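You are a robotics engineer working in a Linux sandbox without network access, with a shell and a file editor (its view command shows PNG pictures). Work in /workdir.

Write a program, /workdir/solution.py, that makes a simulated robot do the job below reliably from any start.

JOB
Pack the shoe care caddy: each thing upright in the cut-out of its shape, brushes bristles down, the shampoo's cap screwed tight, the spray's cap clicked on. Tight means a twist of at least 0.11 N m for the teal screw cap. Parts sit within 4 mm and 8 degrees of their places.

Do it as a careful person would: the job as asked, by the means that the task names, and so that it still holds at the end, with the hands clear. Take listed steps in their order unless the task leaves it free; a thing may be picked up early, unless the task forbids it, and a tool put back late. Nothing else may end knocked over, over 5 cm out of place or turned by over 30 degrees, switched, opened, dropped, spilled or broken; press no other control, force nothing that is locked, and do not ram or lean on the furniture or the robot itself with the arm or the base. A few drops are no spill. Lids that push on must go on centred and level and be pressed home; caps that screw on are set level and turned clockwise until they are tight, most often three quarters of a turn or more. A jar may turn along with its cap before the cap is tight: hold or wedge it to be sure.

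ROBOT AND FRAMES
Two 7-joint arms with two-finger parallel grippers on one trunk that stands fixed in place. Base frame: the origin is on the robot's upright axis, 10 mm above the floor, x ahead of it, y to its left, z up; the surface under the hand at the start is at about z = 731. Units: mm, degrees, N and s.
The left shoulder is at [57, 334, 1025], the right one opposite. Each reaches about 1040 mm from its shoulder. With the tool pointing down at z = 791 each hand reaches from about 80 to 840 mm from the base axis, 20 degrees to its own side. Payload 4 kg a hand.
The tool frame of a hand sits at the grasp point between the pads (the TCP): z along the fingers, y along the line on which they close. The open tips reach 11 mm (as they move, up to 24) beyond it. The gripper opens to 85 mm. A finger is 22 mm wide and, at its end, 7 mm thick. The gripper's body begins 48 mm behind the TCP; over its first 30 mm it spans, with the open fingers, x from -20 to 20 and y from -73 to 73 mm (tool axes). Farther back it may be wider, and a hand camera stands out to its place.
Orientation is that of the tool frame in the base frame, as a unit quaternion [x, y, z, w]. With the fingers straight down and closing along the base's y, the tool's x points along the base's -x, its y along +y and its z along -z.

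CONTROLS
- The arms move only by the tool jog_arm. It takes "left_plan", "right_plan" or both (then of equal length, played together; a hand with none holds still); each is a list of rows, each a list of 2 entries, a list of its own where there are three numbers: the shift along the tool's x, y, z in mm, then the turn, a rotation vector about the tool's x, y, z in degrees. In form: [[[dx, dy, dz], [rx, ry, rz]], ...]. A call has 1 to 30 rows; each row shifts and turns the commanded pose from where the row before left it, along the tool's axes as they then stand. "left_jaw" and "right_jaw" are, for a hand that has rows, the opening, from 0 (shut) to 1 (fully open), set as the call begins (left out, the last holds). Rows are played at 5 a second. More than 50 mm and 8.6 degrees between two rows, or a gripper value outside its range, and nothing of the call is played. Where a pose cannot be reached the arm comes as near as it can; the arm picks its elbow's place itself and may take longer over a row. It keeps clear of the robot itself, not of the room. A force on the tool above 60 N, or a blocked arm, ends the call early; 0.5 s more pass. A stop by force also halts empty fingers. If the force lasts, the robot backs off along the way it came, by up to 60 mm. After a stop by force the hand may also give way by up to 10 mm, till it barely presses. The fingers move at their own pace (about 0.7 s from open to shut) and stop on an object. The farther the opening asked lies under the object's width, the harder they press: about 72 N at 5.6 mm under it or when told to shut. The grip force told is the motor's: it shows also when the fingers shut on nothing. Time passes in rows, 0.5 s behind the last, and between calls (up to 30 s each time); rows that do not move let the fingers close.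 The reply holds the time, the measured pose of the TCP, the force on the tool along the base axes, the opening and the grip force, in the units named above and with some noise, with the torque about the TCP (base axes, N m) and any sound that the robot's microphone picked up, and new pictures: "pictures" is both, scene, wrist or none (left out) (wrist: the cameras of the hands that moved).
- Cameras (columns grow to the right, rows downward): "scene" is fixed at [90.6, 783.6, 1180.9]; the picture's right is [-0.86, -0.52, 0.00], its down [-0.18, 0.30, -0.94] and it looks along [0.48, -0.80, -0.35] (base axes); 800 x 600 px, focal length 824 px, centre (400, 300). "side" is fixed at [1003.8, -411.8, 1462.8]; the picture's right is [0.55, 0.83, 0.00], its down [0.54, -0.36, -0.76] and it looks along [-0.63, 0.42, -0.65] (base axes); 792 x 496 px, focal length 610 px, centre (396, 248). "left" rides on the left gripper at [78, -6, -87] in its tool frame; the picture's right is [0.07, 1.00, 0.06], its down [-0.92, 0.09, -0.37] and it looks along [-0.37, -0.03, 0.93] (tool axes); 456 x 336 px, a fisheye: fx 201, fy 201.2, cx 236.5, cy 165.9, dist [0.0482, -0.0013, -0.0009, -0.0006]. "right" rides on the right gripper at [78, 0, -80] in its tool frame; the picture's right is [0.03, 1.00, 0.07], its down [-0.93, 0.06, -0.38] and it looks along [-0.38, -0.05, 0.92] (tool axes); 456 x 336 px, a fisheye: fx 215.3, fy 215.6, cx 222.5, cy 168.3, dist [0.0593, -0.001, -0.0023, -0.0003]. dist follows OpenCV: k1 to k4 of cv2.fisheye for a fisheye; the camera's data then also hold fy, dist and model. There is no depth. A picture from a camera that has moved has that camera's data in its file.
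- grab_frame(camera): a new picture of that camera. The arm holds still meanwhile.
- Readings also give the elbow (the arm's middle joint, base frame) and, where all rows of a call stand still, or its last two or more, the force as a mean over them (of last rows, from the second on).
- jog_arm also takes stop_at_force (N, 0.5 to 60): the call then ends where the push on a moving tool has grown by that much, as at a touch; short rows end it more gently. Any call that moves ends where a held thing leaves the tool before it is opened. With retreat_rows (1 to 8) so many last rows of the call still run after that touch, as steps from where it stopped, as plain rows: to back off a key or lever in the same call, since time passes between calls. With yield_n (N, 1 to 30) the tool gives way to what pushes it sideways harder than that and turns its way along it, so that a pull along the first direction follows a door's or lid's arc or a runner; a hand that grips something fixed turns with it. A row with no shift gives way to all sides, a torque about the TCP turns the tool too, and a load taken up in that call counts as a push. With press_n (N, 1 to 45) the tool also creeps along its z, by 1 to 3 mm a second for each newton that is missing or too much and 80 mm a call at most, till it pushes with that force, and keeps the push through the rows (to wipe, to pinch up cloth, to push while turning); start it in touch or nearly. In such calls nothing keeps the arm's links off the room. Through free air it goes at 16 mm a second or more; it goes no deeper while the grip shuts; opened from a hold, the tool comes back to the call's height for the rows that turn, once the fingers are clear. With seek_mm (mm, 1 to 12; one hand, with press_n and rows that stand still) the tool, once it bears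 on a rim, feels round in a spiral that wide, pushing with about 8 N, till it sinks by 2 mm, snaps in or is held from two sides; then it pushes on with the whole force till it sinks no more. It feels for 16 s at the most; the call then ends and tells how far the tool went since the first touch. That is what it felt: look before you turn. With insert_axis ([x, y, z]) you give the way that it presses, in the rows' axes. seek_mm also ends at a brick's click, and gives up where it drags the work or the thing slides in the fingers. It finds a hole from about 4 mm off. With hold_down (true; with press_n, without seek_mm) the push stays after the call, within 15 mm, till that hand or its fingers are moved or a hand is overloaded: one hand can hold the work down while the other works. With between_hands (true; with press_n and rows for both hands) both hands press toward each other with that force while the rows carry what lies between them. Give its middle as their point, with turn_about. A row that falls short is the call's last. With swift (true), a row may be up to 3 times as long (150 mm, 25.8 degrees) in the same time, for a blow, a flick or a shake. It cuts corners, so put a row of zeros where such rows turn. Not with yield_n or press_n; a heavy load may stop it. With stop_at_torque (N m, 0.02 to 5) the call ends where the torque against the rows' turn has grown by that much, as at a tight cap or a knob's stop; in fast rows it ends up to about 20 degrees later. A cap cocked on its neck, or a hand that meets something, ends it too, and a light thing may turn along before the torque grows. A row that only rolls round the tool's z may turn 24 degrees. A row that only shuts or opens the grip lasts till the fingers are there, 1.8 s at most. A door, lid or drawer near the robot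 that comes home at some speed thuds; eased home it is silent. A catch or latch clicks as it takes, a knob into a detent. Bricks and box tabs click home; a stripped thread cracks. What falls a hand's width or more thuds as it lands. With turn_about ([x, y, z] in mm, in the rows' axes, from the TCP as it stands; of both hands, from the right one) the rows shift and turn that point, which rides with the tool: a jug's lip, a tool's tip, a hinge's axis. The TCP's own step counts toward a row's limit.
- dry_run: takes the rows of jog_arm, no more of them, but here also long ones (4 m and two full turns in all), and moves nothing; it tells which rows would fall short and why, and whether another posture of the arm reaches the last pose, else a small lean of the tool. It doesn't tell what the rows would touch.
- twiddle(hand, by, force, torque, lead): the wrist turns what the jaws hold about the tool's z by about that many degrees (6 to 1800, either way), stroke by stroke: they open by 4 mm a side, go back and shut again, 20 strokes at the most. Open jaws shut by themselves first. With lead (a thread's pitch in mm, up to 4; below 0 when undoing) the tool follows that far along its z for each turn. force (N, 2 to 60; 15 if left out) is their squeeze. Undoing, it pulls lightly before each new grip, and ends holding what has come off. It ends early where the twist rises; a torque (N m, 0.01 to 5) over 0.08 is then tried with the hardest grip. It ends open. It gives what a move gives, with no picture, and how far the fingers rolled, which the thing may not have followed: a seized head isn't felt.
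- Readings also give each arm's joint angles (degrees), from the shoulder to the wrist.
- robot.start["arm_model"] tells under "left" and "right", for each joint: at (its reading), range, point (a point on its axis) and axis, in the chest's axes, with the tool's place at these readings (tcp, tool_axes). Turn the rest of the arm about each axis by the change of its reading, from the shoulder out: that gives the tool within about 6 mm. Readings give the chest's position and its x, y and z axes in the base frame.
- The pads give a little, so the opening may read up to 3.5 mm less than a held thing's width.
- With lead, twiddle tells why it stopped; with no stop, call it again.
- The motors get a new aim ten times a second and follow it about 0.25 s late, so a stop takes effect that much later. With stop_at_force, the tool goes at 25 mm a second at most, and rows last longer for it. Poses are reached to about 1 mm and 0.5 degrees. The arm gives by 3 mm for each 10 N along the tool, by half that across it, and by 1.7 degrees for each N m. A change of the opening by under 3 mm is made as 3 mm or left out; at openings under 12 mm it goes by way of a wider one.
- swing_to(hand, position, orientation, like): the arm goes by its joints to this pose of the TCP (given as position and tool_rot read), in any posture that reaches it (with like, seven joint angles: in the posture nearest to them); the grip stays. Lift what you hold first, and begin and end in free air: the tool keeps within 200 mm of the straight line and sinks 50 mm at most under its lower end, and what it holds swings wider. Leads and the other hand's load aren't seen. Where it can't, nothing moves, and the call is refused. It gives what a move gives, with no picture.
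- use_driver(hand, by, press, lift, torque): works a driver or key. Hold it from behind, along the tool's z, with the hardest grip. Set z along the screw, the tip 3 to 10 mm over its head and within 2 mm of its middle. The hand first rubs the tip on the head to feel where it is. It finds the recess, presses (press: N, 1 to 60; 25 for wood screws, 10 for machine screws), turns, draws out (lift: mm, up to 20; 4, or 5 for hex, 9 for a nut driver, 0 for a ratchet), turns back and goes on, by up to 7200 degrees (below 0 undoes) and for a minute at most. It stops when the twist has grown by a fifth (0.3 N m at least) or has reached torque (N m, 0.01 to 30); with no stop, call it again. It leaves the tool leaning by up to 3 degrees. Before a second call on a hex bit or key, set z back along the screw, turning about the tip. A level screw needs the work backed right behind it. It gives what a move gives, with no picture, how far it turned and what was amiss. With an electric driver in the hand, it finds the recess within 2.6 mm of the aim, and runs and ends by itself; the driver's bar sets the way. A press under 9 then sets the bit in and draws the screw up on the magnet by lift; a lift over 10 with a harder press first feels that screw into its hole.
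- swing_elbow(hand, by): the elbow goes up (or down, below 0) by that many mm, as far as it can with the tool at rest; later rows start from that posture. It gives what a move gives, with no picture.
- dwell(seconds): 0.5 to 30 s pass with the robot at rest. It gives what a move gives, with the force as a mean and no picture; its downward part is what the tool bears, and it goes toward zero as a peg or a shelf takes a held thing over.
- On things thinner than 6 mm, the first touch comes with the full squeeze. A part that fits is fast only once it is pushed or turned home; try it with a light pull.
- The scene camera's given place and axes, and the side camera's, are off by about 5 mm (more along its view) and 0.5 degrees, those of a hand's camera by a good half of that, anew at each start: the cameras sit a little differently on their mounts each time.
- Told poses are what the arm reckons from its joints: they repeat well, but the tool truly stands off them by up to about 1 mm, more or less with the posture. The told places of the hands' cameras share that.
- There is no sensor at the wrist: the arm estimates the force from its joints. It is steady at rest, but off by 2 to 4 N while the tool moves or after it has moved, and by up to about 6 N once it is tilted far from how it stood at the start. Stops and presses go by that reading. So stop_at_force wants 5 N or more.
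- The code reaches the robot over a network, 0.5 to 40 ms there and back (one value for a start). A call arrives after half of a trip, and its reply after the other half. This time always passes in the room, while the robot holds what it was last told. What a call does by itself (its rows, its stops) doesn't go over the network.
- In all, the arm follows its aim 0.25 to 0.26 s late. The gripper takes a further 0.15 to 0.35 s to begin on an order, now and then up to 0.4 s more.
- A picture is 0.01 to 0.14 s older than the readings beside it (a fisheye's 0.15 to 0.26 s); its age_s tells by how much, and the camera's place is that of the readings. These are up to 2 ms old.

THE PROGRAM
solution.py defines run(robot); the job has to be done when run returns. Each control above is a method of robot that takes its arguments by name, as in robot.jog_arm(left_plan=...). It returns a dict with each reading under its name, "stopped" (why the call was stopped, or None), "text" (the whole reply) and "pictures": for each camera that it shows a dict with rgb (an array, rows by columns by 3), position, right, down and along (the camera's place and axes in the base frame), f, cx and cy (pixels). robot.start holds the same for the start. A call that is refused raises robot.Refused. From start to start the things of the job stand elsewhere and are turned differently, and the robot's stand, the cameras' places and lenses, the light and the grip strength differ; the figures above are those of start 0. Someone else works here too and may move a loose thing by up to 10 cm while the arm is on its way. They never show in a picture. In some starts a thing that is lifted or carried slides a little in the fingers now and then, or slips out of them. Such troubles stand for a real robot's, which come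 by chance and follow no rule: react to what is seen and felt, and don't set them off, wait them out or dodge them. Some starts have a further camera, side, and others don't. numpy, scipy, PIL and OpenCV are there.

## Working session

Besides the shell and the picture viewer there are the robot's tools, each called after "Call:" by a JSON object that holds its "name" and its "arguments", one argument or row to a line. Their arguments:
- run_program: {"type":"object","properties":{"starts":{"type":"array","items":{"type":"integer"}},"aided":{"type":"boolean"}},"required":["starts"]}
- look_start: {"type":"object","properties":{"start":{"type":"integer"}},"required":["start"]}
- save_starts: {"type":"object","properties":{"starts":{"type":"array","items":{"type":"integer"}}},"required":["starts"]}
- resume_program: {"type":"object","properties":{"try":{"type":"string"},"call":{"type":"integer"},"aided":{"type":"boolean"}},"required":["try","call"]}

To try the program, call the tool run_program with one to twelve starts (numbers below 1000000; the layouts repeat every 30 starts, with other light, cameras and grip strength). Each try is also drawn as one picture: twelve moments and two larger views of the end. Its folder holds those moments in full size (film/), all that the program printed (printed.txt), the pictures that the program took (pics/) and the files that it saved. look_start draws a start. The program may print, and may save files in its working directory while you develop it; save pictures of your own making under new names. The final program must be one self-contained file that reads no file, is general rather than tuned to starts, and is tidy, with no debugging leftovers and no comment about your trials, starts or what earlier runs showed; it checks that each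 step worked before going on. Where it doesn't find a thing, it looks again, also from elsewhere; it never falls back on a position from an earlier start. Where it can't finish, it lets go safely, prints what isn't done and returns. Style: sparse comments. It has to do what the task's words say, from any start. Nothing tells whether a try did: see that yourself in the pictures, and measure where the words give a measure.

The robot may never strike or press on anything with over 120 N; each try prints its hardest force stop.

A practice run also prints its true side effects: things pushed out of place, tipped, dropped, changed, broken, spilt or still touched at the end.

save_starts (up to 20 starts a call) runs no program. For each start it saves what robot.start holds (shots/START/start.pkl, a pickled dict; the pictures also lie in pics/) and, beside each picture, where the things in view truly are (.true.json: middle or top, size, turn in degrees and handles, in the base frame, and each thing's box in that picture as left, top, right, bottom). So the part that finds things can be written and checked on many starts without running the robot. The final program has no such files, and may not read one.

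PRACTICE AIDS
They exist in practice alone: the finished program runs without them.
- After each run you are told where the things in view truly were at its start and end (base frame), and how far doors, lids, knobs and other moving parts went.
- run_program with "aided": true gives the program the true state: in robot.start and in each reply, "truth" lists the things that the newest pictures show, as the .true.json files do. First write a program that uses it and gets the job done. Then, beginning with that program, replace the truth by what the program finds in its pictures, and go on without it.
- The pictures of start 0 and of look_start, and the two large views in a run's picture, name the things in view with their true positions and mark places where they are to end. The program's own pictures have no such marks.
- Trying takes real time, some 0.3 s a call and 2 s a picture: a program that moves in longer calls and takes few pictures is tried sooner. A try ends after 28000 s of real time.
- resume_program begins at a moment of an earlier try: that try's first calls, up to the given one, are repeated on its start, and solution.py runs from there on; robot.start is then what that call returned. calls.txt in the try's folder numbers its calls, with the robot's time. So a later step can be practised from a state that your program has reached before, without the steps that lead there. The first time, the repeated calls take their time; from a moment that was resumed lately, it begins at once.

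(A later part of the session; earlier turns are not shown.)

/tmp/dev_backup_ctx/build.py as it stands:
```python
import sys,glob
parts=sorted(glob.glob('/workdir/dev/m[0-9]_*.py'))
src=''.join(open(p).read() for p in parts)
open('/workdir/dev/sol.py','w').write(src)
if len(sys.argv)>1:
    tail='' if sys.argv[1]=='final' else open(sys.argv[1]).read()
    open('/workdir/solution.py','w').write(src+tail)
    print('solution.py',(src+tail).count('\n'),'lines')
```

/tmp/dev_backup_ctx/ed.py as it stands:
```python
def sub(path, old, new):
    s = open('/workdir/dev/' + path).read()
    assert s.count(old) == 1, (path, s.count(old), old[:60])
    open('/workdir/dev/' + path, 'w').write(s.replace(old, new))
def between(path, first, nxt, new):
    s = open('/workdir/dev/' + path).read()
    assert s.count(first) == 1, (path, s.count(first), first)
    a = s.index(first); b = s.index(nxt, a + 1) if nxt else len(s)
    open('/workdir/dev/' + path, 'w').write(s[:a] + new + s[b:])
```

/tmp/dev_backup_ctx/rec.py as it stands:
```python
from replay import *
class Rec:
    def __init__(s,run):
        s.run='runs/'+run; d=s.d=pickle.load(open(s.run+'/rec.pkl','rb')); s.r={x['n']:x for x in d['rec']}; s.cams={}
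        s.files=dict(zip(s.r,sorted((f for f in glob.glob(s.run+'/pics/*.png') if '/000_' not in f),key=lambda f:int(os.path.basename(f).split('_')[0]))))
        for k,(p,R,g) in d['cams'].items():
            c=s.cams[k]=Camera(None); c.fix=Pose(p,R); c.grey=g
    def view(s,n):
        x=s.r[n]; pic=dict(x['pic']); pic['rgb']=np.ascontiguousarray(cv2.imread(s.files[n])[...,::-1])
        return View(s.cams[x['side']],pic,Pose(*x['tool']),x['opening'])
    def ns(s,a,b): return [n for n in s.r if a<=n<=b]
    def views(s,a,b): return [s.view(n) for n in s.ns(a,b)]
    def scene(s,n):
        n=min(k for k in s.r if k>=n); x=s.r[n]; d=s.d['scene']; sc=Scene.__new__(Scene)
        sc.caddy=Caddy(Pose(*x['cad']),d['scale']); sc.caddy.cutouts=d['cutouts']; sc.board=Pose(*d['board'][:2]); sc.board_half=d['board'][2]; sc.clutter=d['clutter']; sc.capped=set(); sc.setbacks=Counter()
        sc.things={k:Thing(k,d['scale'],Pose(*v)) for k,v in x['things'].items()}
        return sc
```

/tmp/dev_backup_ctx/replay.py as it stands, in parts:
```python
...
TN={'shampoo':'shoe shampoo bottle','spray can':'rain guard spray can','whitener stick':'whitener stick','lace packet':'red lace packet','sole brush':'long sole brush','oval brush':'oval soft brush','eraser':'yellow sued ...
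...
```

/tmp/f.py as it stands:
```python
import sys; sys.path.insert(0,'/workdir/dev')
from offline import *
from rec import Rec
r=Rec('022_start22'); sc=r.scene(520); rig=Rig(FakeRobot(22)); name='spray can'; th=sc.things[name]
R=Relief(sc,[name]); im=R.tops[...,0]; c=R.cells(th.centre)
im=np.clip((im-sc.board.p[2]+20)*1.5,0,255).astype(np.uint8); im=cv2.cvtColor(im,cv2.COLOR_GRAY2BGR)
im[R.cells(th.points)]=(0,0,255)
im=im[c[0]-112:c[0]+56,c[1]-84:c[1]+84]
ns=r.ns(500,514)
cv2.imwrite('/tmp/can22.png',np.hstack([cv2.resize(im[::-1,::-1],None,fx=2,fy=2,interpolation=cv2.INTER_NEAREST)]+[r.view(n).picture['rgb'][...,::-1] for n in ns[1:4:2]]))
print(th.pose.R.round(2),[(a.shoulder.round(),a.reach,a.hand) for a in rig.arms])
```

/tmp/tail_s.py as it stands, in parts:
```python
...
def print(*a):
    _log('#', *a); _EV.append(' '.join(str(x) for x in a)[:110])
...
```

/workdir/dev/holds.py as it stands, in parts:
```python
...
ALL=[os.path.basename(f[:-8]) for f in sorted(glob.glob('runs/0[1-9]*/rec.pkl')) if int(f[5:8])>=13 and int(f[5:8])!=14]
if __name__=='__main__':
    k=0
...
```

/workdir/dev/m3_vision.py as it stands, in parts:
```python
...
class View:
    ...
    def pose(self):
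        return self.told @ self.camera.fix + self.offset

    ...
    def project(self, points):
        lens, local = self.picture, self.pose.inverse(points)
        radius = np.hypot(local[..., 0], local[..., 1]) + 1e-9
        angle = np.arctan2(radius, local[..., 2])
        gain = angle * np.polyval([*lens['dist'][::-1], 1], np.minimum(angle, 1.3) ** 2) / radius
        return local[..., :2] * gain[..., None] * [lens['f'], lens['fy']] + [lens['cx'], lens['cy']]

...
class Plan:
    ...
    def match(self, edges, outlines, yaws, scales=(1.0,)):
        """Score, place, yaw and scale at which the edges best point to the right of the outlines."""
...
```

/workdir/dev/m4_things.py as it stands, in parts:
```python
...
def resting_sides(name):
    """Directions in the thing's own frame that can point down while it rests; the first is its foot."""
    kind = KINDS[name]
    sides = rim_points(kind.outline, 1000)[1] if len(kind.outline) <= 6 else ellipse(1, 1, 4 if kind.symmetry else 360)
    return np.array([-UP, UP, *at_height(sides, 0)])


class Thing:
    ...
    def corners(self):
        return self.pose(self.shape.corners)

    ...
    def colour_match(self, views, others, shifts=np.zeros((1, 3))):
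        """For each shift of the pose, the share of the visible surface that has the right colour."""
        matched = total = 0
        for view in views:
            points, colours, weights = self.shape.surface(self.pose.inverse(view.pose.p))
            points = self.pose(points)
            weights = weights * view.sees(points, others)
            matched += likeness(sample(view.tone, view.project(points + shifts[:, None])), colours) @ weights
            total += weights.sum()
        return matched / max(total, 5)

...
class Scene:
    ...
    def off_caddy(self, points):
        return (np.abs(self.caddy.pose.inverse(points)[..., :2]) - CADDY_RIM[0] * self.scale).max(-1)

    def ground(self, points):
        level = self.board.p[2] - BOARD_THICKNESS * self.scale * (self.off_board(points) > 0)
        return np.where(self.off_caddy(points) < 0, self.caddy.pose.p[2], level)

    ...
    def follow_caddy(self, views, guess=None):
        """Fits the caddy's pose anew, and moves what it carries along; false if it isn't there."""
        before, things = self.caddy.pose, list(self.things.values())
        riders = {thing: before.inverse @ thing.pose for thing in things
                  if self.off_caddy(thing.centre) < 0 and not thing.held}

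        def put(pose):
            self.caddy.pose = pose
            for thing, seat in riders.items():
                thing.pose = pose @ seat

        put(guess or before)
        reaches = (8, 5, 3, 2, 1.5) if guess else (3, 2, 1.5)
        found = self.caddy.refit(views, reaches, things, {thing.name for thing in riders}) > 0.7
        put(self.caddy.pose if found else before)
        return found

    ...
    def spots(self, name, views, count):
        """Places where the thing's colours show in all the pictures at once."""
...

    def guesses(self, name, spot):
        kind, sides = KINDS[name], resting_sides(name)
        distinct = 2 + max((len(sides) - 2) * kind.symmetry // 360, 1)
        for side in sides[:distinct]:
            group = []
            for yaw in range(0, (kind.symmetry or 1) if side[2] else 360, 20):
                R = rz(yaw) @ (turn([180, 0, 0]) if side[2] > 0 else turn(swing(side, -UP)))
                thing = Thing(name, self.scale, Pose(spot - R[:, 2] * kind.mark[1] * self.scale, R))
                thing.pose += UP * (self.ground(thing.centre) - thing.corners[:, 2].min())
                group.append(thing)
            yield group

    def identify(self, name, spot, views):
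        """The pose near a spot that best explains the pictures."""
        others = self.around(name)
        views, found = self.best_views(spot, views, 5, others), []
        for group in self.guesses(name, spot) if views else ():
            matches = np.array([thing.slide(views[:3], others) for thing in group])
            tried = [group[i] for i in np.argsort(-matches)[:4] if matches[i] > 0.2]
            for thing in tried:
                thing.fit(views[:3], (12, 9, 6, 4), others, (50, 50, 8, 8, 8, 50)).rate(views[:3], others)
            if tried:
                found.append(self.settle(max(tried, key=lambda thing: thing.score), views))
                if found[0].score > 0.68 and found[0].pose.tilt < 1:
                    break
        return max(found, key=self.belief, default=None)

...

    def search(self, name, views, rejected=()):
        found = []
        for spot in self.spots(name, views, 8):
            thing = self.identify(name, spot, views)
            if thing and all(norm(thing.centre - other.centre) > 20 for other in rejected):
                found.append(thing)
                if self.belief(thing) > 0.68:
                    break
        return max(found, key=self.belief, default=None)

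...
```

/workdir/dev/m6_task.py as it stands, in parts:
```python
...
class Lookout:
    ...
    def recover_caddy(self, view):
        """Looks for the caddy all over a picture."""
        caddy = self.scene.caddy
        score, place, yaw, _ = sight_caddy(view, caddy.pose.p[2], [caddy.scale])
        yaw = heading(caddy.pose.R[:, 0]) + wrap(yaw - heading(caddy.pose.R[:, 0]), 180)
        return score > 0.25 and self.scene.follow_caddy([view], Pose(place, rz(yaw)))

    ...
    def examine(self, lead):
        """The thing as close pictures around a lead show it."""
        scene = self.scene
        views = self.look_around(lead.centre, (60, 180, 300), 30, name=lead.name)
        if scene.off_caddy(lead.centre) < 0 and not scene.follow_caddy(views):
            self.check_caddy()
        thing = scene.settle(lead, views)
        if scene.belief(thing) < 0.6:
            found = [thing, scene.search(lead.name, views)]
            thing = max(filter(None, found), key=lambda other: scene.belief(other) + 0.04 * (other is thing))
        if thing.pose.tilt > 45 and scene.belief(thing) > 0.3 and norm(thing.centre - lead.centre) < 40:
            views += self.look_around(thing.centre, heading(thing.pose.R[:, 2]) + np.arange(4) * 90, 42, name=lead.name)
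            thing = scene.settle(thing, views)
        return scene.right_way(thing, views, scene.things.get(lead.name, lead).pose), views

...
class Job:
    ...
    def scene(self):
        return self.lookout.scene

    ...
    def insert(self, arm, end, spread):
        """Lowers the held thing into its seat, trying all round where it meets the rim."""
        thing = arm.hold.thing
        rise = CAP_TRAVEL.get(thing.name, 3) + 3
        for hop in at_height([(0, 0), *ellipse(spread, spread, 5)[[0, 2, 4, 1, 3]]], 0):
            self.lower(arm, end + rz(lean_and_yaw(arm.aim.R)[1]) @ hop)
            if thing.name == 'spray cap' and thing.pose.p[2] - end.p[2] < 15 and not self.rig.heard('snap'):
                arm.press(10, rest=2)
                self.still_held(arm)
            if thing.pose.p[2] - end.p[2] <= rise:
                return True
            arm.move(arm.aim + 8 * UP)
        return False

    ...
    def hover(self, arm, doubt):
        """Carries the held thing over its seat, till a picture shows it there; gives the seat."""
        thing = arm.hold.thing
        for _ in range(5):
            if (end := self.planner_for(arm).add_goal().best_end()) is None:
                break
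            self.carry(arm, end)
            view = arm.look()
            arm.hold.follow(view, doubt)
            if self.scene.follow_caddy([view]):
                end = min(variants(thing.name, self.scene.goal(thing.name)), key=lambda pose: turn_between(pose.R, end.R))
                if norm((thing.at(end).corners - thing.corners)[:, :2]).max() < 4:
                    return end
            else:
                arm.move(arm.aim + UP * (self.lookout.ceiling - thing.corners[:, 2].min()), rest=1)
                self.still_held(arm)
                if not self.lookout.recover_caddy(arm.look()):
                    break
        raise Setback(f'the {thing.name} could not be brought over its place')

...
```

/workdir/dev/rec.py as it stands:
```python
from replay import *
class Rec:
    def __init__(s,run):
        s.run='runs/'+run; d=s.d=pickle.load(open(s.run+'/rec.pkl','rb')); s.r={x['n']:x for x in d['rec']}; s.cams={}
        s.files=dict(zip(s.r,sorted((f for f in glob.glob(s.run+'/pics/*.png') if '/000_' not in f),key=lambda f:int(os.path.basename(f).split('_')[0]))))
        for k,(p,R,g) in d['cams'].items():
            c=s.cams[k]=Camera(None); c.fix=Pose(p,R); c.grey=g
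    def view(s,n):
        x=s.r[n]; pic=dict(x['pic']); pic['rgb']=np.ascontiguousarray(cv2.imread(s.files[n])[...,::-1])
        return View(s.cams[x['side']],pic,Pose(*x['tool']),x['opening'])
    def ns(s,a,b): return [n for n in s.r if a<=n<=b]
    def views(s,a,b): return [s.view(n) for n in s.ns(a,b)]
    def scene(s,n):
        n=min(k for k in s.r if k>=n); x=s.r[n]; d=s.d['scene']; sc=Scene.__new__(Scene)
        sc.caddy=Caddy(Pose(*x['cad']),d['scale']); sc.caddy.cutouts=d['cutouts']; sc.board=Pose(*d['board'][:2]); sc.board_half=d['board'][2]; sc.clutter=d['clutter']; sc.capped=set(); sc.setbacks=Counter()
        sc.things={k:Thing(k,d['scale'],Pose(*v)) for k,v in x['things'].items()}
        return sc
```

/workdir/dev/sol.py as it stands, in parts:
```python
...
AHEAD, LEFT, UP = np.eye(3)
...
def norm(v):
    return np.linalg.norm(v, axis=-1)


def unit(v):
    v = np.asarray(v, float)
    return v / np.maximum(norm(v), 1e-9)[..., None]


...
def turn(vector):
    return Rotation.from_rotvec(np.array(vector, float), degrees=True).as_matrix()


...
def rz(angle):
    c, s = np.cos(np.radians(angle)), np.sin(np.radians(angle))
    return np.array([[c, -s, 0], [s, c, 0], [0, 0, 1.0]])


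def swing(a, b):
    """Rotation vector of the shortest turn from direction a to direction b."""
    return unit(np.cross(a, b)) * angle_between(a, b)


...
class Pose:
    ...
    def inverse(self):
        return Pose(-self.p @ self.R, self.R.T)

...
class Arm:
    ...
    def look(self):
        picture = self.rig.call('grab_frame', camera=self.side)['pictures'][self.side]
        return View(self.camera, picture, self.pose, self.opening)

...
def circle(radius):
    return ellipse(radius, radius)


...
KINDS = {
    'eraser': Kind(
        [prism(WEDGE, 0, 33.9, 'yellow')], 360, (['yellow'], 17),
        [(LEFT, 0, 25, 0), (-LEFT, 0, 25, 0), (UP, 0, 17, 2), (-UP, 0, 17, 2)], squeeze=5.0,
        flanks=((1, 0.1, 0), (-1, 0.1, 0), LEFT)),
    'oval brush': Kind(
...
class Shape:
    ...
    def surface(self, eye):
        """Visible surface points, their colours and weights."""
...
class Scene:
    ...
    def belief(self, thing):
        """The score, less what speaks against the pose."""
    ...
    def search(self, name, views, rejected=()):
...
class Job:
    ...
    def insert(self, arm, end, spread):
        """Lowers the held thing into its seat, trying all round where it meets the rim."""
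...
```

```bash
cd /workdir/dev; export OMP_NUM_THREADS=1 OPENBLAS_NUM_THREADS=1; python - <<'EOF'
from ed import *
sub('m4_things.py',"{thing.name for thing in riders}) > 0.7","{thing.name for thing in riders}) > 0.38")
sub('m6_task.py',"""        thing = arm.hold.thing
        for _ in range(5):
""","""        thing, recovered = arm.hold.thing, False
        for _ in range(5):
""")
sub('m6_task.py',"""            if self.scene.follow_caddy([view]):
                end = min""","""            if self.scene.follow_caddy([view]) or recovered:
                end = min""")
sub('m6_task.py',"if not self.lookout.recover_caddy(arm.look()):","if not (recovered := self.lookout.recover_caddy(arm.look())):")
EOF
cd ..; python dev/build.py; sh dev/l.sh 023_start14 280 470 | grep -v refit | cut -c1-200 | head -20;  sh dev/l.sh 023_start22 490 700 | grep -v refit | cut -c1-200 | head -20; sh dev/l.sh 023_start12 390 800 | grep -v refit | cut -c1-230 | head -50
```

```text
 284 548.0 ! SETBACK the screw cap slipped out of the fingers
 286 550.0 > advance === screw cap
 293 566.9 < examine screw cap at [ 810.6 -174.3 746.9] tilt 2 sc 0.93 | err [ 286.6 -154.3 -59.1] tilt 45 yaw 0.0 belief 0.85 
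 301 587.6 < examine screw cap at [570.6 -45.9 790.8] tilt 0 sc 0.55 | err [ 46.6 -25.9 -15.2] tilt 45 yaw 0.0 belief 0.55 goal miss [-67.4 44.1 -76.6]
 309 607.6 < examine screw cap at [ 749.9 -150.4 751.6] tilt 0 sc 0.88 | err [ 225.9 -130.4 -54.4] tilt 45 yaw 0.0 belief 0.87 
 316 626.7 < examine screw cap at [510.4 -12.8 794.3] tilt 90 sc 0.54 | err [-13.6 7.2 -11.7] tilt 45 yaw 0.0 belief 0.11 goal miss [-14.3 88. -63.5]
 316 626.7 ! SETBACK the screw cap was not found
 318 629.0 > advance === screw cap
 326 649.8 < examine screw cap at [ 748.3 -153.9 755.9] tilt 90 sc 0.75 | err [ 224.3 -133.9 -50.1] tilt 45 yaw 0.0 belief 0.70 
 333 668.7 < examine screw cap at [531.7 -23.6 794.7] tilt 90 sc 0.23 | err [ 7.7 -3.6 -11.3] tilt 45 yaw 0.0 belief 0.08 goal miss [-30.9 83. -63.6]
 333 668.7 > sweep left
 346 693.9 > sweep right
 354 704.8 > sweep left
 366 728.1 > sweep right
 374 739.0 ! SETBACK the screw cap was not found
 374 739.0 > advance === screw cap
 383 762.8 < examine screw cap at [ 700.5 -207.6 764. ] tilt 0 sc 0.70 | err [ 176.5 -187.6 -42. ] tilt 45 yaw 0.0 belief 0.70 
 390 782.1 < examine screw cap at [610. -41.9 794.6] tilt 90 sc 0.68 | err [ 86. -21.9 -11.4] tilt 45 yaw 0.0 belief 0.64 goal miss [-66.6 9.5 -63.6]
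 397 802.7 < examine screw cap at [518.4 -21.4 797. ] tilt 0 sc 0.59 | err [-5.6 -1.4 -9. ] tilt 45 yaw 0.0 belief 0.32 goal miss [-31.5 88.5 -70. ]
 405 822.7 < examine screw cap at [ 782.4 -165.3 751.7] tilt 0 sc 0.88 | err [ 258.4 -145.3 -54.3] tilt 45 yaw 0.0 belief 0.83 
 490 882.6 ! jog_a r 2 {right_jaw: 0.53} [ 706.4 -226.7 864.4] yaw -96.5 [ 0. -0.] F [-0.7 0.3 0.1] T [ 0.11 -0.11 -0.07] w 45.2 0.1 heard: thud 
 493 886.1 ! SETBACK the spray can slipped out of the fingers
 493 886.1 > advance === spray can
 499 897.3 < examine spray can at [ 684.2 -344.4 693. ] tilt 90 sc 0.22 | err [-206.8 -345.4 11. ] tilt 90 yaw 0.0 belief 0.18 
 499 897.3 > sweep left
 514 932.8 > sweep right
 530 964.1 < examine spray can at [ 654.3 -347.8 693. ] tilt 90 sc 0.23 | err [-236.7 -348.8 11. ] tilt 90 yaw 0.0 belief 0.19 
 530 964.1 > sweep left
 545 1000.8 > sweep right
 561 1034.1 < examine spray can at [ 661. -405.4 727.8] tilt 0 sc 0.18 | err [-230. -406.4 45.8] tilt 90 yaw 0.0 belief 0.18 
 561 1034.1 > sweep left
 576 1070.3 > sweep right
 593 1104.9 < examine spray can at [ 663.6 -405.3 727.8] tilt 0 sc 0.18 | err [-227.4 -406.3 45.8] tilt 90 yaw 0.0 belief 0.18 
 593 1104.9 ! SETBACK the spray can was not found
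 593 1104.9 > advance === spray can
 599 1118.5 < examine spray can at [ 739.5 -341. 693. ] tilt 90 sc 0.23 | err [-151.5 -342. 11. ] tilt 90 yaw 0.0 belief 0.19 
 599 1118.5 > sweep left
 615 1155.6 > sweep right
 631 1189.2 < examine spray can at [ 664.1 -405.3 727.8] tilt 0 sc 0.18 | err [-226.9 -406.3 45.8] tilt 90 yaw 0.0 belief 0.18 
 631 1189.2 > sweep left
 391 810.5 ! SETBACK the spray can slipped out of the fingers
 391 810.5 > advance === spray can
 397 825.2 < examine spray can at [ 884.1 -167.3 784.8] tilt 90 sc 0.40 | err [-0.9 0.7 -1.2] tilt 90 yaw 0.0 belief 0.31 
 414 868.0 < examine spray can at [ 886. -167.8 785. ] tilt 90 sc 0.43 | err [ 1. 0.2 -1. ] tilt 90 yaw 0.0 belief 0.34 
 414 868.0 > sweep left
 427 893.3 > sweep right
 442 924.6 < examine spray can at [ 883.4 -189.2 785. ] tilt 90 sc 0.32 | err [ -1.6 -21.2 -1. ] tilt 90 yaw 0.0 belief 0.23 
 442 924.6 > sweep left
 454 949.9 > sweep right
 469 981.7 < examine spray can at [ 883.3 -168.9 785.1] tilt 90 sc 0.36 | err [-1.7 -0.9 -0.9] tilt 90 yaw 0.0 belief 0.27 
 469 981.7 > reach_for right cost 38.0 w 41.7 grasp [-19. 0. 21.] lean 30/0 end [ 758. -341. 797.]
 471 991.5 ! SETBACK the spray can is no longer where it was
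 473 993.9 > advance === spray can
 490 1035.0 < examine spray can at [ 885.9 -167.6 784.8] tilt 90 sc 0.45 | err [ 0.9 0.4 -1.2] tilt 90 yaw 0.0 belief 0.35 
 490 1035.0 > sweep left
 504 1062.1 > sweep right
 519 1094.3 < examine spray can at [ 885.2 -166.6 785.1] tilt 90 sc 0.38 | err [ 0.2 1.4 -0.9] tilt 90 yaw 0.0 belief 0.29 
 519 1094.3 > sweep left
 532 1121.7 > sweep right
 548 1154.3 < examine spray can at [ 885.2 -165.4 785. ] tilt 90 sc 0.36 | err [ 0.2 2.6 -1. ] tilt 90 yaw 0.0 belief 0.26 
 548 1154.3 > sweep left
 561 1181.9 > sweep right
 576 1212.8 < examine spray can at [ 718.1 -509.9 837.1] tilt 0 sc 0.10 | err [-166.9 -341.9 51.1] tilt 90 yaw 0.0 belief 0.10 
 576 1212.8 > reach_for right cost 40.9 w 41.7 grasp [-19. 0. 21.] lean 30/0 end [ 758. -341. 797.]
 578 1222.0 ! SETBACK the spray can is no longer where it was
 580 1224.2 > advance === spray can
 597 1265.5 < examine spray can at [ 885.9 -167.4 784.8] tilt 90 sc 0.45 | err [ 0.9 0.6 -1.2] tilt 90 yaw 0.0 belief 0.36 
 597 1265.5 > sweep left
 610 1290.8 > sweep right
 625 1322.7 < examine spray can at [ 884.4 -167.2 785.2] tilt 90 sc 0.38 | err [-0.6 0.8 -0.8] tilt 90 yaw 0.0 belief 0.29 
 625 1322.7 > sweep left
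 638 1350.3 > sweep right
 654 1383.0 < examine spray can at [ 885. -167.6 785.1] tilt 90 sc 0.38 | err [-0. 0.4 -0.9] tilt 90 yaw 0.0 belief 0.29 
 654 1383.0 > sweep left
 667 1410.9 > sweep right
 683 1444.7 < examine spray can at [ 885. -167. 785.] tilt 90 sc 0.38 | err [ 0. 1. -1.] tilt 90 yaw 0.0 belief 0.29 
 683 1444.7 > reach_for right cost 45.3 w 41.7 grasp [19. 0. 21.] lean 30/0 end [ 758. -341. 797.]
 685 1457.3 < track spray can at [ 885.8 -167.4 784.6] tilt 90 sc 0.45 | err [ 0.8 0.6 -1.4] tilt 90 yaw 0.0
 687 1458.2 < track spray can at [ 886. -167.3 784.4] tilt 90 sc 0.45 | err [ 1. 0.7 -1.6] tilt 90 yaw 0.0
 688 1459.5 ! jog_a r 13 {stop_at_force: 7} [ 896.3 -205.4 858.7] yaw -67.4 [ 12. -30.] F [ 1.3 -1.4 3.6] T [ 0.18 -0.05 0.28] w 56.4 1.0 STOP3 FORCE
 688 1459.5 ! SETBACK the fingers met something on their way to the spray can
 690 1462.0 > advance === spray can
 707 1502.7 < examine spray can at [ 886.2 -167.4 784.9] tilt 90 sc 0.47 | err [ 1.2 0.6 -1.1] tilt 90 yaw 0.0 belief 0.37 
 707 1502.7 > sweep left
 720 1528.5 > sweep right
 735 1560.8 < examine spray can at [ 885.1 -167.5 785.1] tilt 90 sc 0.38 | err [ 0.1 0.5 -0.9] tilt 90 yaw 0.0 belief 0.29 
 735 1560.8 > sweep left
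 748 1588.7 > sweep right
 763 1620.3 < examine spray can at [ 885.2 -167.4 785.1] tilt 90 sc 0.36 | err [ 0.2 0.6 -0.9] tilt 90 yaw 0.0 belief 0.27 
 763 1620.3 > sweep left
```

```bash
cd /workdir; export OMP_NUM_THREADS=1 OPENBLAS_NUM_THREADS=1; cat > dev/show.py <<'EOF'
import sys; sys.path.insert(0,'/workdir/dev')
from offline import *
from rec import Rec
def tile(r,ns,marks):
    ims=[]
    for n in ns:
        v=r.view(n); im=np.ascontiguousarray(v.picture['rgb'][...,::-1])
        for m,c in zip(marks,[(0,0,255),(255,0,255),(0,255,255)]):
            px=v.project(np.array([m],float))[0]; cv2.circle(im,tuple(px.round().astype(int).tolist()),16,c,1)
        cv2.putText(im,str(n),(5,20),0,0.6,(255,255,255),2); ims.append(im)
    return np.hstack(ims)
if __name__=='__main__':
    a=Rec('023_start14'); b=Rec('023_start22'); c=Rec('023_start12')
    print(a.ns(286,316), b.ns(499,530), c.ns(400,414))
    cv2.imwrite('/tmp/s.png',np.vstack([tile(a,a.ns(286,293)[:2]+a.ns(294,301)[-1:],[(810.6,-174.3,746.9),(524,-20,806)]),tile(b,[b.ns(499,530)[i] for i in (3,4,8)],[(891,1,682)]),tile(c,[c.ns(400,414)[0],c.ns(400,414)[-1],687],[(885,-168,786)])]))
EOF
python dev/show.py
```

```text
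[288, 291, 293, 296, 298, 301, 303, 306, 309, 311, 313, 316] [499, 502, 504, 506, 510, 514, 516, 519, 521, 523, 525, 528, 530] [401, 404, 407, 409, 412, 414]
```

View /tmp/s.png

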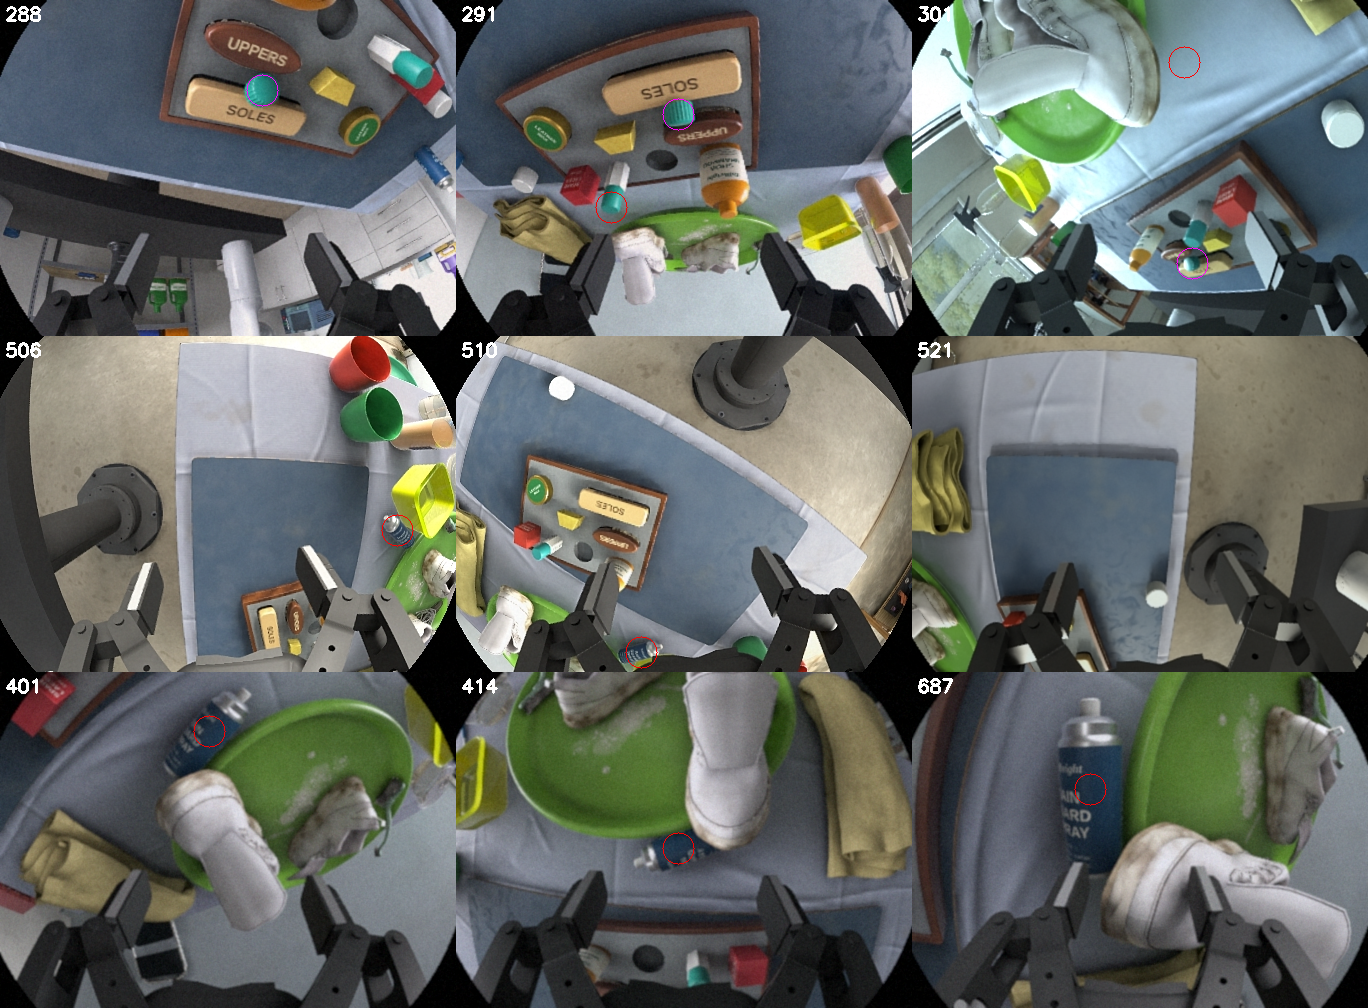

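```bash
cd /workdir; for f in t_odd t_scene t_find offline; do echo "== $f"; cut -c1-220 dev/$f.py | head -30; done; sed -n '/^class View/,/^class Plan/p' dev/m3_vision.py
```

```text
== t_odd
from replay import *
ims=[]
for run in RUNS:
    views,cad,T,s=load(run)
    for name in KINDS:
        if T[TN[name]]['tilt']>5 and 'start109' not in run and 'start119' not in run:
            c=np.array(T[TN[name]]['centre'],float)
            ims+=[crop(v,[],c,shape_of(name,1.0).radius*1.3,200) for v in Scene.best_views(None,c,views,4)]
mont(ims,'viz/b.png',8)
== t_scene
# builds scenes from the survey recordings and caches them
from replay import *
out={}
for run in RUNS[int(sys.argv[1])::2]:
    views,cad,T,s=load(run)
    sc=Scene(cad,views[:18])
    for name in KINDS:
        c=np.array(T[TN[name]]['centre'],float); k=KINDS[name]
        if T[TN[name]]['tilt']<45: c[2]=cad.foot+k.mark[1]*s
        else: c=min(sc.spots(name,views[:18],8),key=lambda p:norm(p-c))
        th=sc.identify(name,c,views); V=sc.best_views(c,views,6)
        if k.uneven and th.flipped.unevenness(V,[cad])>th.unevenness(V,[cad]) and th.pose.tilt>45 or name=='eraser' and th.pose.tilt>100: th=th.flipped
        sc.things[name]=th
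    t=time.time(); sc.find_clutter(views); print(run,len(sc.clutter),'%.1fs'%(time.time()-t),flush=True)
    pickle.dump(dict(cad=(cad.pose.p,cad.pose.R,cad.scale,cad.cutouts),board=(sc.board.p,sc.board.R,sc.board_half),clutter=sc.clutter,things={n:(t.pose.p,t.pose.R) for n,t in sc.things.items()}),open('dev/scenes/%s.pkl'%
== t_find
from exams import *
def survey_views(run,R,gain=None):
    first=min(int(l.split()[0]) for l in open('runs/'+run+'/log.txt') if '< examine' in l or '< survey' in l)
    ns=R.ns(0,first)[:18]; V=[R.view(n) for n in ns]; sc=R.scene(first+1)
    if gain:
        for c in R.cams.values():
            k=gain/c.grey.mean(); c.grey=(c.grey*k).astype(np.float32)
            for v in V:
                if v.camera is c: v.picture['rgb']=np.clip(v.picture['rgb']*k,0,255).astype(np.uint8)
    return V,sc,R.r[ns[-1]]['truth']
if __name__=='__main__':
  for run in eval(sys.argv[1]):
    R=Rec(run); V,sc,T=survey_views(run,R,float(sys.argv[2])); sc.things={}; out=[]
    for name in SEARCH_ORDER:
        good,bad,rank=[],[0],-1
        for k,spot in enumerate(sc.spots(name,V,8)):
            th=sc.identify(name,spot,V)
            if th is None: continue
            if norm(th.centre-T[TN[name]]['centre'])<8:
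                good.append(th); rank=k if rank<0 else rank
            else: bad.append(sc.belief(th))
        b=max(map(sc.belief,good),default=0)
        out.append('%s %2.0f/%2.0f%s'%(name[:2]+name[-2:],100*b,100*max(bad),' ' if rank==0 else '#%d'%rank))
        if good: sc.things[name]=max(good,key=sc.belief)
    print('%-11s'%run,' '.join(out),flush=True)
== offline
from replay import *
from tab import truth
class FakeRobot:
    def __init__(s,st): s.start=pickle.load(open(f'shots/{st}/start.pkl','rb'))
CUT={'shampoo':(-92,52,1,0),'spray can':(-18,52,1,0),'whitener stick':(42,52,1,0),'lace packet':(100,52,1,0),'oval brush':(-78,0,1,0),'eraser':(14,-4,1,0),'sole brush':(-60,-54,1,0),'wax tin':(92,-38,1,0)}
def scene_of(layout):
    f=[g for g in glob.glob('dev/scenes/*.pkl') if int(os.path.basename(g)[:-4])%30==layout]
    sc=Scene.__new__(Scene); sc.capped=set(); sc.setbacks=Counter()
    if f:
        d=pickle.load(open(f[0],'rb')); sc.caddy=Caddy(Pose(*d['cad'][:2]),d['cad'][2]); sc.caddy.cutouts=d['cad'][3]
        sc.board=Pose(*d['board'][:2]); sc.board_half=d['board'][2]; sc.clutter=d['clutter']
        sc.things={n:Thing(n,sc.scale,Pose(*v)) for n,v in d['things'].items()}
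    else:
        T=truth(layout); c=T['shoe care caddy']; b=T['care kit work board']; s=(c['size'][0]+c['size'][1])/470; z=c['foot_top_z'][0]
        sc.caddy=Caddy(Pose(np.r_[c['centre'][:2],z+26*s],rz(c['yaw'])),s); sc.caddy.cutouts={k:np.array(v,float) for k,v in CUT.items()}
        sc.board=Pose(np.r_[b['centre'][:2],z],rz(b['yaw'])); sc.board_half=np.array(b['size'][:2])/2; sc.clutter=np.zeros((0,3))
        sc.things={n:Thing(n,s,true_pose(T,n)[0]) for n in KINDS if TN[n] in T}
    return sc,Rig(FakeRobot(layout))
class View:
    def __init__(self, camera, picture, tool, opening):
        self.camera, self.picture, self.tool, self.opening = camera, picture, tool, opening
        self.told = told_pose(picture)
        self.offset = np.zeros(3)

    @property
    def pose(self):
        return self.told @ self.camera.fix + self.offset

    @cached_property
    def rgb(self):
        return self.picture['rgb'].astype(np.float32) / 255

    @cached_property
    def light(self):
        return cv2.GaussianBlur(self.rgb ** 2.2, (0, 0), 0.5)

    @cached_property
    def tone(self):
        """Red against green, yellow against blue and brightness, freed of the camera's colour cast; and glare."""
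        smooth = cv2.GaussianBlur(self.rgb, (0, 0), 0.7)
        r, g, b = cv2.split(smooth / self.camera.grey)
        total, glare = r + g + b, ramp(smooth.max(2), 0.88, 0.98)
        return cv2.merge([(r - g) / (total + 0.3), ((r + g) / 2 - b) / (total + 0.3), total / 3, glare])

    @cached_property
    def grain(self):
        """The direction of edges, whichever side is brighter, as pairs of length up to 1."""
        image = cv2.GaussianBlur(np.sqrt(self.rgb), (0, 0), 1.0)
        x, y = cv2.Sobel(image, -1, 1, 0), cv2.Sobel(image, -1, 0, 1)
        pairs = np.dstack([dot(x, x) - dot(y, y), 2 * dot(x, y)])
        return pairs / (norm(pairs)[..., None] + 0.01)

    @cached_property
    def open_view(self):
        """1 where the picture shows the room, 0 on the fingers and outside the lens."""
        mask = np.zeros(self.rgb.shape[:2], np.float32)
        cv2.fillConvexPoly(mask, self.project(self.pose(at_height(circle(1.7), 1))).astype(np.int32), 1)
        for box in finger_boxes(self.opening):
            corners = self.project(self.tool(box_points(*box, 15)))
            cv2.fillConvexPoly(mask, cv2.convexHull(corners.round().astype(np.int32)), 0)
        return cv2.erode(mask, np.ones((7, 7)), borderValue=0)

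    def project(self, points):
        lens, local = self.picture, self.pose.inverse(points)
        radius = np.hypot(local[..., 0], local[..., 1]) + 1e-9
        angle = np.arctan2(radius, local[..., 2])
        gain = angle * np.polyval([*lens['dist'][::-1], 1], np.minimum(angle, 1.3) ** 2) / radius
        return local[..., :2] * gain[..., None] * [lens['f'], lens['fy']] + [lens['cx'], lens['cy']]

    def sees(self, points, others=()):
        seen = sample(self.open_view, self.project(points)) > 0.5
        for other in others:
            seen &= ~other.hides(self.pose.p, points)
        return seen

    def profiles(self, points, across, reach):
        """Pixels on short lines across edges, their offsets in px, and the mm that a pixel spans."""
        pixels = self.project(points)
        step = self.project(points + across) - pixels
        offsets = np.arange(-reach - 2, reach + 2.1, 0.5)
        return pixels[:, None] + unit(step)[:, None] * offsets[:, None], offsets, 1 / norm(step)


def sample(image, pixels):
    flat = pixels.reshape(-1, 2).astype(np.float32)
    padded = np.concatenate([flat, np.zeros((256 - len(flat) % 256, 2), np.float32)])
    values = cv2.remap(image, padded.reshape(-1, 256, 2), None, cv2.INTER_LINEAR)
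    return values.reshape(-1, *image.shape[2:])[:len(flat)].reshape(pixels.shape[:-1] + image.shape[2:])


def ramp(value, zero, one):
    return np.clip((value - zero) / (one - zero), 0, 1)


def likeness(tone, colour):
    hue, tolerance, begins, sure, ends, least, most = np.moveaxis(COLOUR_TABLE[colour], -1, 0)
    chroma, doubt = (tone[..., 0] + 1j * tone[..., 1]) * np.exp(-1j * np.radians(hue)), 0.035 * tone[..., 3]
    width = 0.004 + np.maximum(np.abs(chroma.real), 0.02) * np.tan(np.radians(tolerance))
    return (ramp(chroma.real + doubt, begins, sure) * ramp(chroma.real - doubt, ends * 1.3, ends)
            * ramp(np.abs(chroma.imag) - doubt, 2 * width, width)
            * ramp(tone[..., 2], least - 0.1, least) * ramp(tone[..., 2], most * 1.6, most))


def slope(profiles):
    return 2 * ndimage.gaussian_filter1d(profiles, 1.2, axis=1, order=1, mode='nearest')


def best_peak(strength, merit, offsets):
    """For each profile, the offset and the merit of the best among the peaks of strength."""
    left, middle, right = strength[:, 3:-5], strength[:, 4:-4], strength[:, 5:-3]
    merit = np.where((middle > left) & (middle >= right), merit[:, 4:-4], 0)
    best = np.arange(len(merit)), merit.argmax(1)
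    shift = (right - left)[best] / np.maximum(2 * middle - left - right, 1e-9)[best] / 4
    return offsets[4:-4][best[1]] + np.clip(shift, -0.25, 0.25), np.maximum(merit[best], 0)


def rigid_rows(points, across, about):
    """How far points move along `across` for a shift in mm and a turn in degrees."""
    return np.c_[across, np.radians(np.cross(points - about, across))]


def robust_step(rows, misses, weights, spreads, prior, prior_miss):
    """Least squares step that discounts misses far beyond their spread."""
    step = np.zeros(rows.shape[1])
    for loosen in (3, 2, 1, 1):
        trust = weights / spreads ** 2 / (1 + ((rows @ step - misses) / spreads / loosen) ** 2) ** 1.5
        step = np.linalg.solve(rows.T * trust @ rows + prior.T @ prior, rows.T * trust @ misses + prior.T @ prior_miss)
    return step


class Plan:
```

```bash
cd /workdir; export OMP_NUM_THREADS=1 OPENBLAS_NUM_THREADS=1; cat > dev/t_lost.py <<'EOF'
import sys,re; sys.path.insert(0,'/workdir/dev')
from offline import *
from rec import Rec
runs=sorted(os.path.basename(os.path.dirname(f)) for f in glob.glob('runs/02[0-3]*/rec.pkl'))[int(sys.argv[1])::2]
for run in runs:
    r=None; seen=set()
    for l in open(f'runs/{run}/log.txt'):
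        m=re.match(r' *(\d+) .*SETBACK the (.*) (slipped|is no longer)',l)
        if not m or (m[2],m[3]) in seen or run in('023_start8','023_start5','023_start9'): continue
        seen.add((m[2],m[3])); r=r or Rec(run); n,name=int(m[1]),m[2]; ns=r.ns(n+1,n+40)[:3]; V=[r.view(i) for i in ns]; sc=r.scene(ns[0])
        T=r.r[r.ns(n+1,n+40)[-1] if 0 else ns[-1]]['truth'][TN[name]]; t=time.time()
        th=sc.search(name,V)
        print('%-12s %4d %-14s moved %4.0f tilt %3.0f |'%(run,n,name,norm(sc.things[name].centre-T['centre']),T['tilt']), th and 'err %5.1f tilt %3.0f sc %.2f bel %.2f'%(norm(th.centre-T['centre']),th.pose.tilt,th.score,sc.belief(th)),'%.1fs'%(time.time()-t),flush=True)
EOF
(python dev/t_lost.py 0 > /tmp/a.txt & python dev/t_lost.py 1 > /tmp/b.txt; wait); sort /tmp/a.txt /tmp/b.txt > /tmp/lost0.txt; cat /tmp/lost0.txt
```

```text
020_start14   363 spray can      moved   26 tilt   0 | err   0.9 tilt   0 sc 0.70 bel 0.70 0.2s
020_start26    69 eraser         moved   11 tilt  90 | err   0.7 tilt  90 sc 0.91 bel 0.87 1.2s
020_start7    117 sole brush     moved   30 tilt   0 | err   0.7 tilt   0 sc 0.79 bel 0.79 0.3s
021_start20    53 oval brush     moved   57 tilt   0 | err   0.8 tilt   0 sc 0.65 bel 0.65 5.1s
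021_start25   126 sole brush     moved   42 tilt   0 | err   0.9 tilt   0 sc 0.84 bel 0.84 0.3s
021_start25   258 lace packet    moved   59 tilt   0 | err   1.3 tilt   0 sc 0.89 bel 0.89 0.2s
021_start27   206 sole brush     moved   64 tilt   0 | err   0.8 tilt   0 sc 0.80 bel 0.80 0.3s
021_start28   107 eraser         moved   48 tilt  59 | err   1.7 tilt  66 sc 0.80 bel 0.76 1.2s
021_start28   277 sole brush     moved   82 tilt   0 | err   1.8 tilt   0 sc 0.82 bel 0.82 0.3s
021_start8     82 oval brush     moved   62 tilt   0 | err 443.2 tilt  88 sc 0.45 bel 0.41 4.1s
022_start13   102 oval brush     moved   56 tilt 180 | err   1.2 tilt 180 sc 0.66 bel 0.59 4.6s
022_start13   414 shampoo        moved    2 tilt   0 | err   1.0 tilt   0 sc 0.76 bel 0.76 0.4s
022_start14   102 oval brush     moved   25 tilt   0 | err   1.4 tilt   0 sc 0.73 bel 0.72 0.3s
022_start14   300 screw cap      moved   59 tilt   0 | err   0.4 tilt   0 sc 0.84 bel 0.84 0.1s
022_start14   439 spray can      moved    1 tilt   0 | err   0.3 tilt   0 sc 0.65 bel 0.65 2.5s
022_start15   215 whitener stick moved   15 tilt   0 | err   1.9 tilt   0 sc 0.67 bel 0.67 1.3s
022_start15   329 screw cap      moved    1 tilt   0 | err   1.2 tilt   0 sc 0.78 bel 0.78 0.1s
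022_start18   129 sole brush     moved   78 tilt   0 | err   0.9 tilt   0 sc 0.78 bel 0.78 0.3s
022_start18   252 lace packet    moved   72 tilt  90 | err   0.6 tilt  90 sc 0.79 bel 0.75 0.6s
022_start18   591 spray cap      moved  222 tilt  90 | err   0.7 tilt  90 sc 0.75 bel 0.71 0.3s
022_start21    54 eraser         moved   58 tilt   0 | err   1.4 tilt   0 sc 0.88 bel 0.88 0.3s
022_start21   171 sole brush     moved    4 tilt   1 | err   1.1 tilt   0 sc 0.77 bel 0.59 3.1s
022_start21   348 screw cap      moved    0 tilt   0 | err   0.7 tilt   0 sc 0.83 bel 0.83 0.1s
022_start22   170 wax tin        moved   12 tilt  40 | err 382.5 tilt  90 sc 0.55 bel 0.48 1.7s
022_start22   468 spray can      moved  207 tilt  90 | err 299.6 tilt  90 sc 0.24 bel 0.20 3.3s
022_start24   263 shampoo        moved    1 tilt   0 | err   0.6 tilt   0 sc 0.75 bel 0.75 0.4s
022_start24   437 spray cap      moved   28 tilt 137 | err   3.9 tilt  95 sc 0.56 bel 0.48 2.4s
022_start28    65 eraser         moved   39 tilt 117 | err   1.8 tilt  73 sc 0.74 bel 0.70 1.2s
022_start28   250 whitener stick moved  120 tilt  90 | err   1.4 tilt  90 sc 0.75 bel 0.71 0.5s
022_start28   335 lace packet    moved   63 tilt   0 | err   0.6 tilt   0 sc 0.84 bel 0.84 0.2s
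023_start12   391 spray can      moved  164 tilt  90 | err   1.7 tilt  90 sc 0.40 bel 0.31 3.1s
023_start12   471 spray can      moved    1 tilt  90 | err   1.4 tilt  90 sc 0.43 bel 0.33 1.8s
023_start12  1391 spray cap      moved    3 tilt   0 | err   1.3 tilt   0 sc 0.73 bel 0.73 0.1s
023_start14   284 screw cap      moved   26 tilt  45 | err 330.8 tilt   2 sc 0.93 bel 0.84 0.8s
023_start16   192 whitener stick moved    1 tilt   0 | err   0.7 tilt   0 sc 0.68 bel 0.68 0.2s
023_start16   411 spray can      moved   76 tilt  89 | err   1.3 tilt  90 sc 0.58 bel 0.40 3.1s
023_start22   169 wax tin        moved   12 tilt  39 | err   4.4 tilt  20 sc 0.49 bel 0.49 1.9s
023_start22   493 spray can      moved  301 tilt  90 | err 403.3 tilt  90 sc 0.21 bel 0.17 3.6s
023_start3    230 lace packet    moved   87 tilt   0 | err   1.4 tilt   0 sc 0.85 bel 0.85 0.2s
```

```bash
cd /workdir/dev; export OMP_NUM_THREADS=1 OPENBLAS_NUM_THREADS=1; python - <<'EOF'
from ed import *
between('m4_things.py','    def guesses(self, name, spot):','    def identify(','''    def guesses(self, name, spot):
        """Groups of poses, one for each side that may be down; at the caddy a thing may also lean."""
        kind, sides = KINDS[name], resting_sides(name)
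        sides = list(sides[:2 + max((len(sides) - 2) * kind.symmetry // 360, 1)])
        if self.off_caddy(spot) < 30:
            sides += [unit(end + flank) for end, flank in product(sides[:2], sides[2:])]
        for side in sides:
            group = []
            for yaw in range(0, 360 if side[:2].any() else kind.symmetry or 1, 20):
                R = rz(yaw) @ (turn([180, 0, 0]) if side[2] == 1 else turn(swing(side, -UP)))
                thing = Thing(name, self.scale, Pose(spot - R[:, 2] * kind.mark[1] * self.scale, R))
                if side[2] in (-1, 0, 1):
                    thing.pose += UP * (self.ground(thing.centre) - thing.corners[:, 2].min())
                group.append(thing)
            yield group

''')
sub('m4_things.py','''        matched = total = 0
        for view in views:
            points, colours, weights = self.shape.surface(self.pose.inverse(view.pose.p))
            points = self.pose(points)
''','''        matched = total = whole = 0
        for view in views:
            points, colours, weights = self.shape.surface(self.pose.inverse(view.pose.p))
            points, whole = self.pose(points), whole + weights.sum()
''')
sub('m4_things.py',"return matched / max(total, 5)","return matched / max(total, 0.2 * whole, 5)")
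sub('m4_things.py','''    def search(self, name, views, rejected=()):
        found = []
        for spot in self.spots(name, views, 8):
            thing = self.identify(name, spot, views)
''','''    def search(self, name, views, rejected=(), near=None):
        found = []
        for spot in self.spots(name, views, 8):
            thing = (near is None or norm(spot - near) < 200) and self.identify(name, spot, views)
''')
sub('m6_task.py',"scene.search(lead.name, views)]","scene.search(lead.name, views, near=lead.centre)]")
sub('t_lost.py',"sc.search(name,V)","sc.search(name,V,near=sc.things[name].centre)")
EOF
cd ..; python dev/build.py; (python dev/t_lost.py 0 > /tmp/a.txt & python dev/t_lost.py 1 > /tmp/b.txt; wait); sort /tmp/a.txt /tmp/b.txt > /tmp/lost1.txt; diff <(sed 's/ [0-9.]*s$//' /tmp/lost0.txt) <(sed 's/ [0-9.]*s$//' /tmp/lost1.txt); awk '{print $NF}' /tmp/lost1.txt | sort -n | tail -3
```

```text
8c8
< 021_start28   107 eraser         moved   48 tilt  59 | err   1.7 tilt  66 sc 0.80 bel 0.76
---
> 021_start28   107 eraser         moved   48 tilt  59 | err   1.4 tilt 121 sc 0.88 bel 0.84
10c10
< 021_start8     82 oval brush     moved   62 tilt   0 | err 443.2 tilt  88 sc 0.45 bel 0.41
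---
> 021_start8     82 oval brush     moved   62 tilt   0 | err 112.5 tilt  37 sc 0.29 bel 0.29
20c20
< 022_start18   591 spray cap      moved  222 tilt  90 | err   0.7 tilt  90 sc 0.75 bel 0.71
---
> 022_start18   591 spray cap      moved  222 tilt  90 | err 366.8 tilt   3 sc 0.38 bel 0.38
24c24
< 022_start22   170 wax tin        moved   12 tilt  40 | err 382.5 tilt  90 sc 0.55 bel 0.48
---
> 022_start22   170 wax tin        moved   12 tilt  40 | err   1.4 tilt  40 sc 0.71 bel 0.71
27,28c27,28
< 022_start24   437 spray cap      moved   28 tilt 137 | err   3.9 tilt  95 sc 0.56 bel 0.48
< 022_start28    65 eraser         moved   39 tilt 117 | err   1.8 tilt  73 sc 0.74 bel 0.70
---
> 022_start24   437 spray cap      moved   28 tilt 137 | err   2.6 tilt  43 sc 0.74 bel 0.73
> 022_start28    65 eraser         moved   39 tilt 117 | err   1.0 tilt 118 sc 0.90 bel 0.86
34c34
< 023_start14   284 screw cap      moved   26 tilt  45 | err 330.8 tilt   2 sc 0.93 bel 0.84
---
> 023_start14   284 screw cap      moved   26 tilt  45 | err   0.6 tilt  43 sc 0.79 bel 0.75
37c37
< 023_start22   169 wax tin        moved   12 tilt  39 | err   4.4 tilt  20 sc 0.49 bel 0.49
---
> 023_start22   169 wax tin        moved   12 tilt  39 | err   1.7 tilt  38 sc 0.69 bel 0.69
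2.6s
3.3s
4.2s
```

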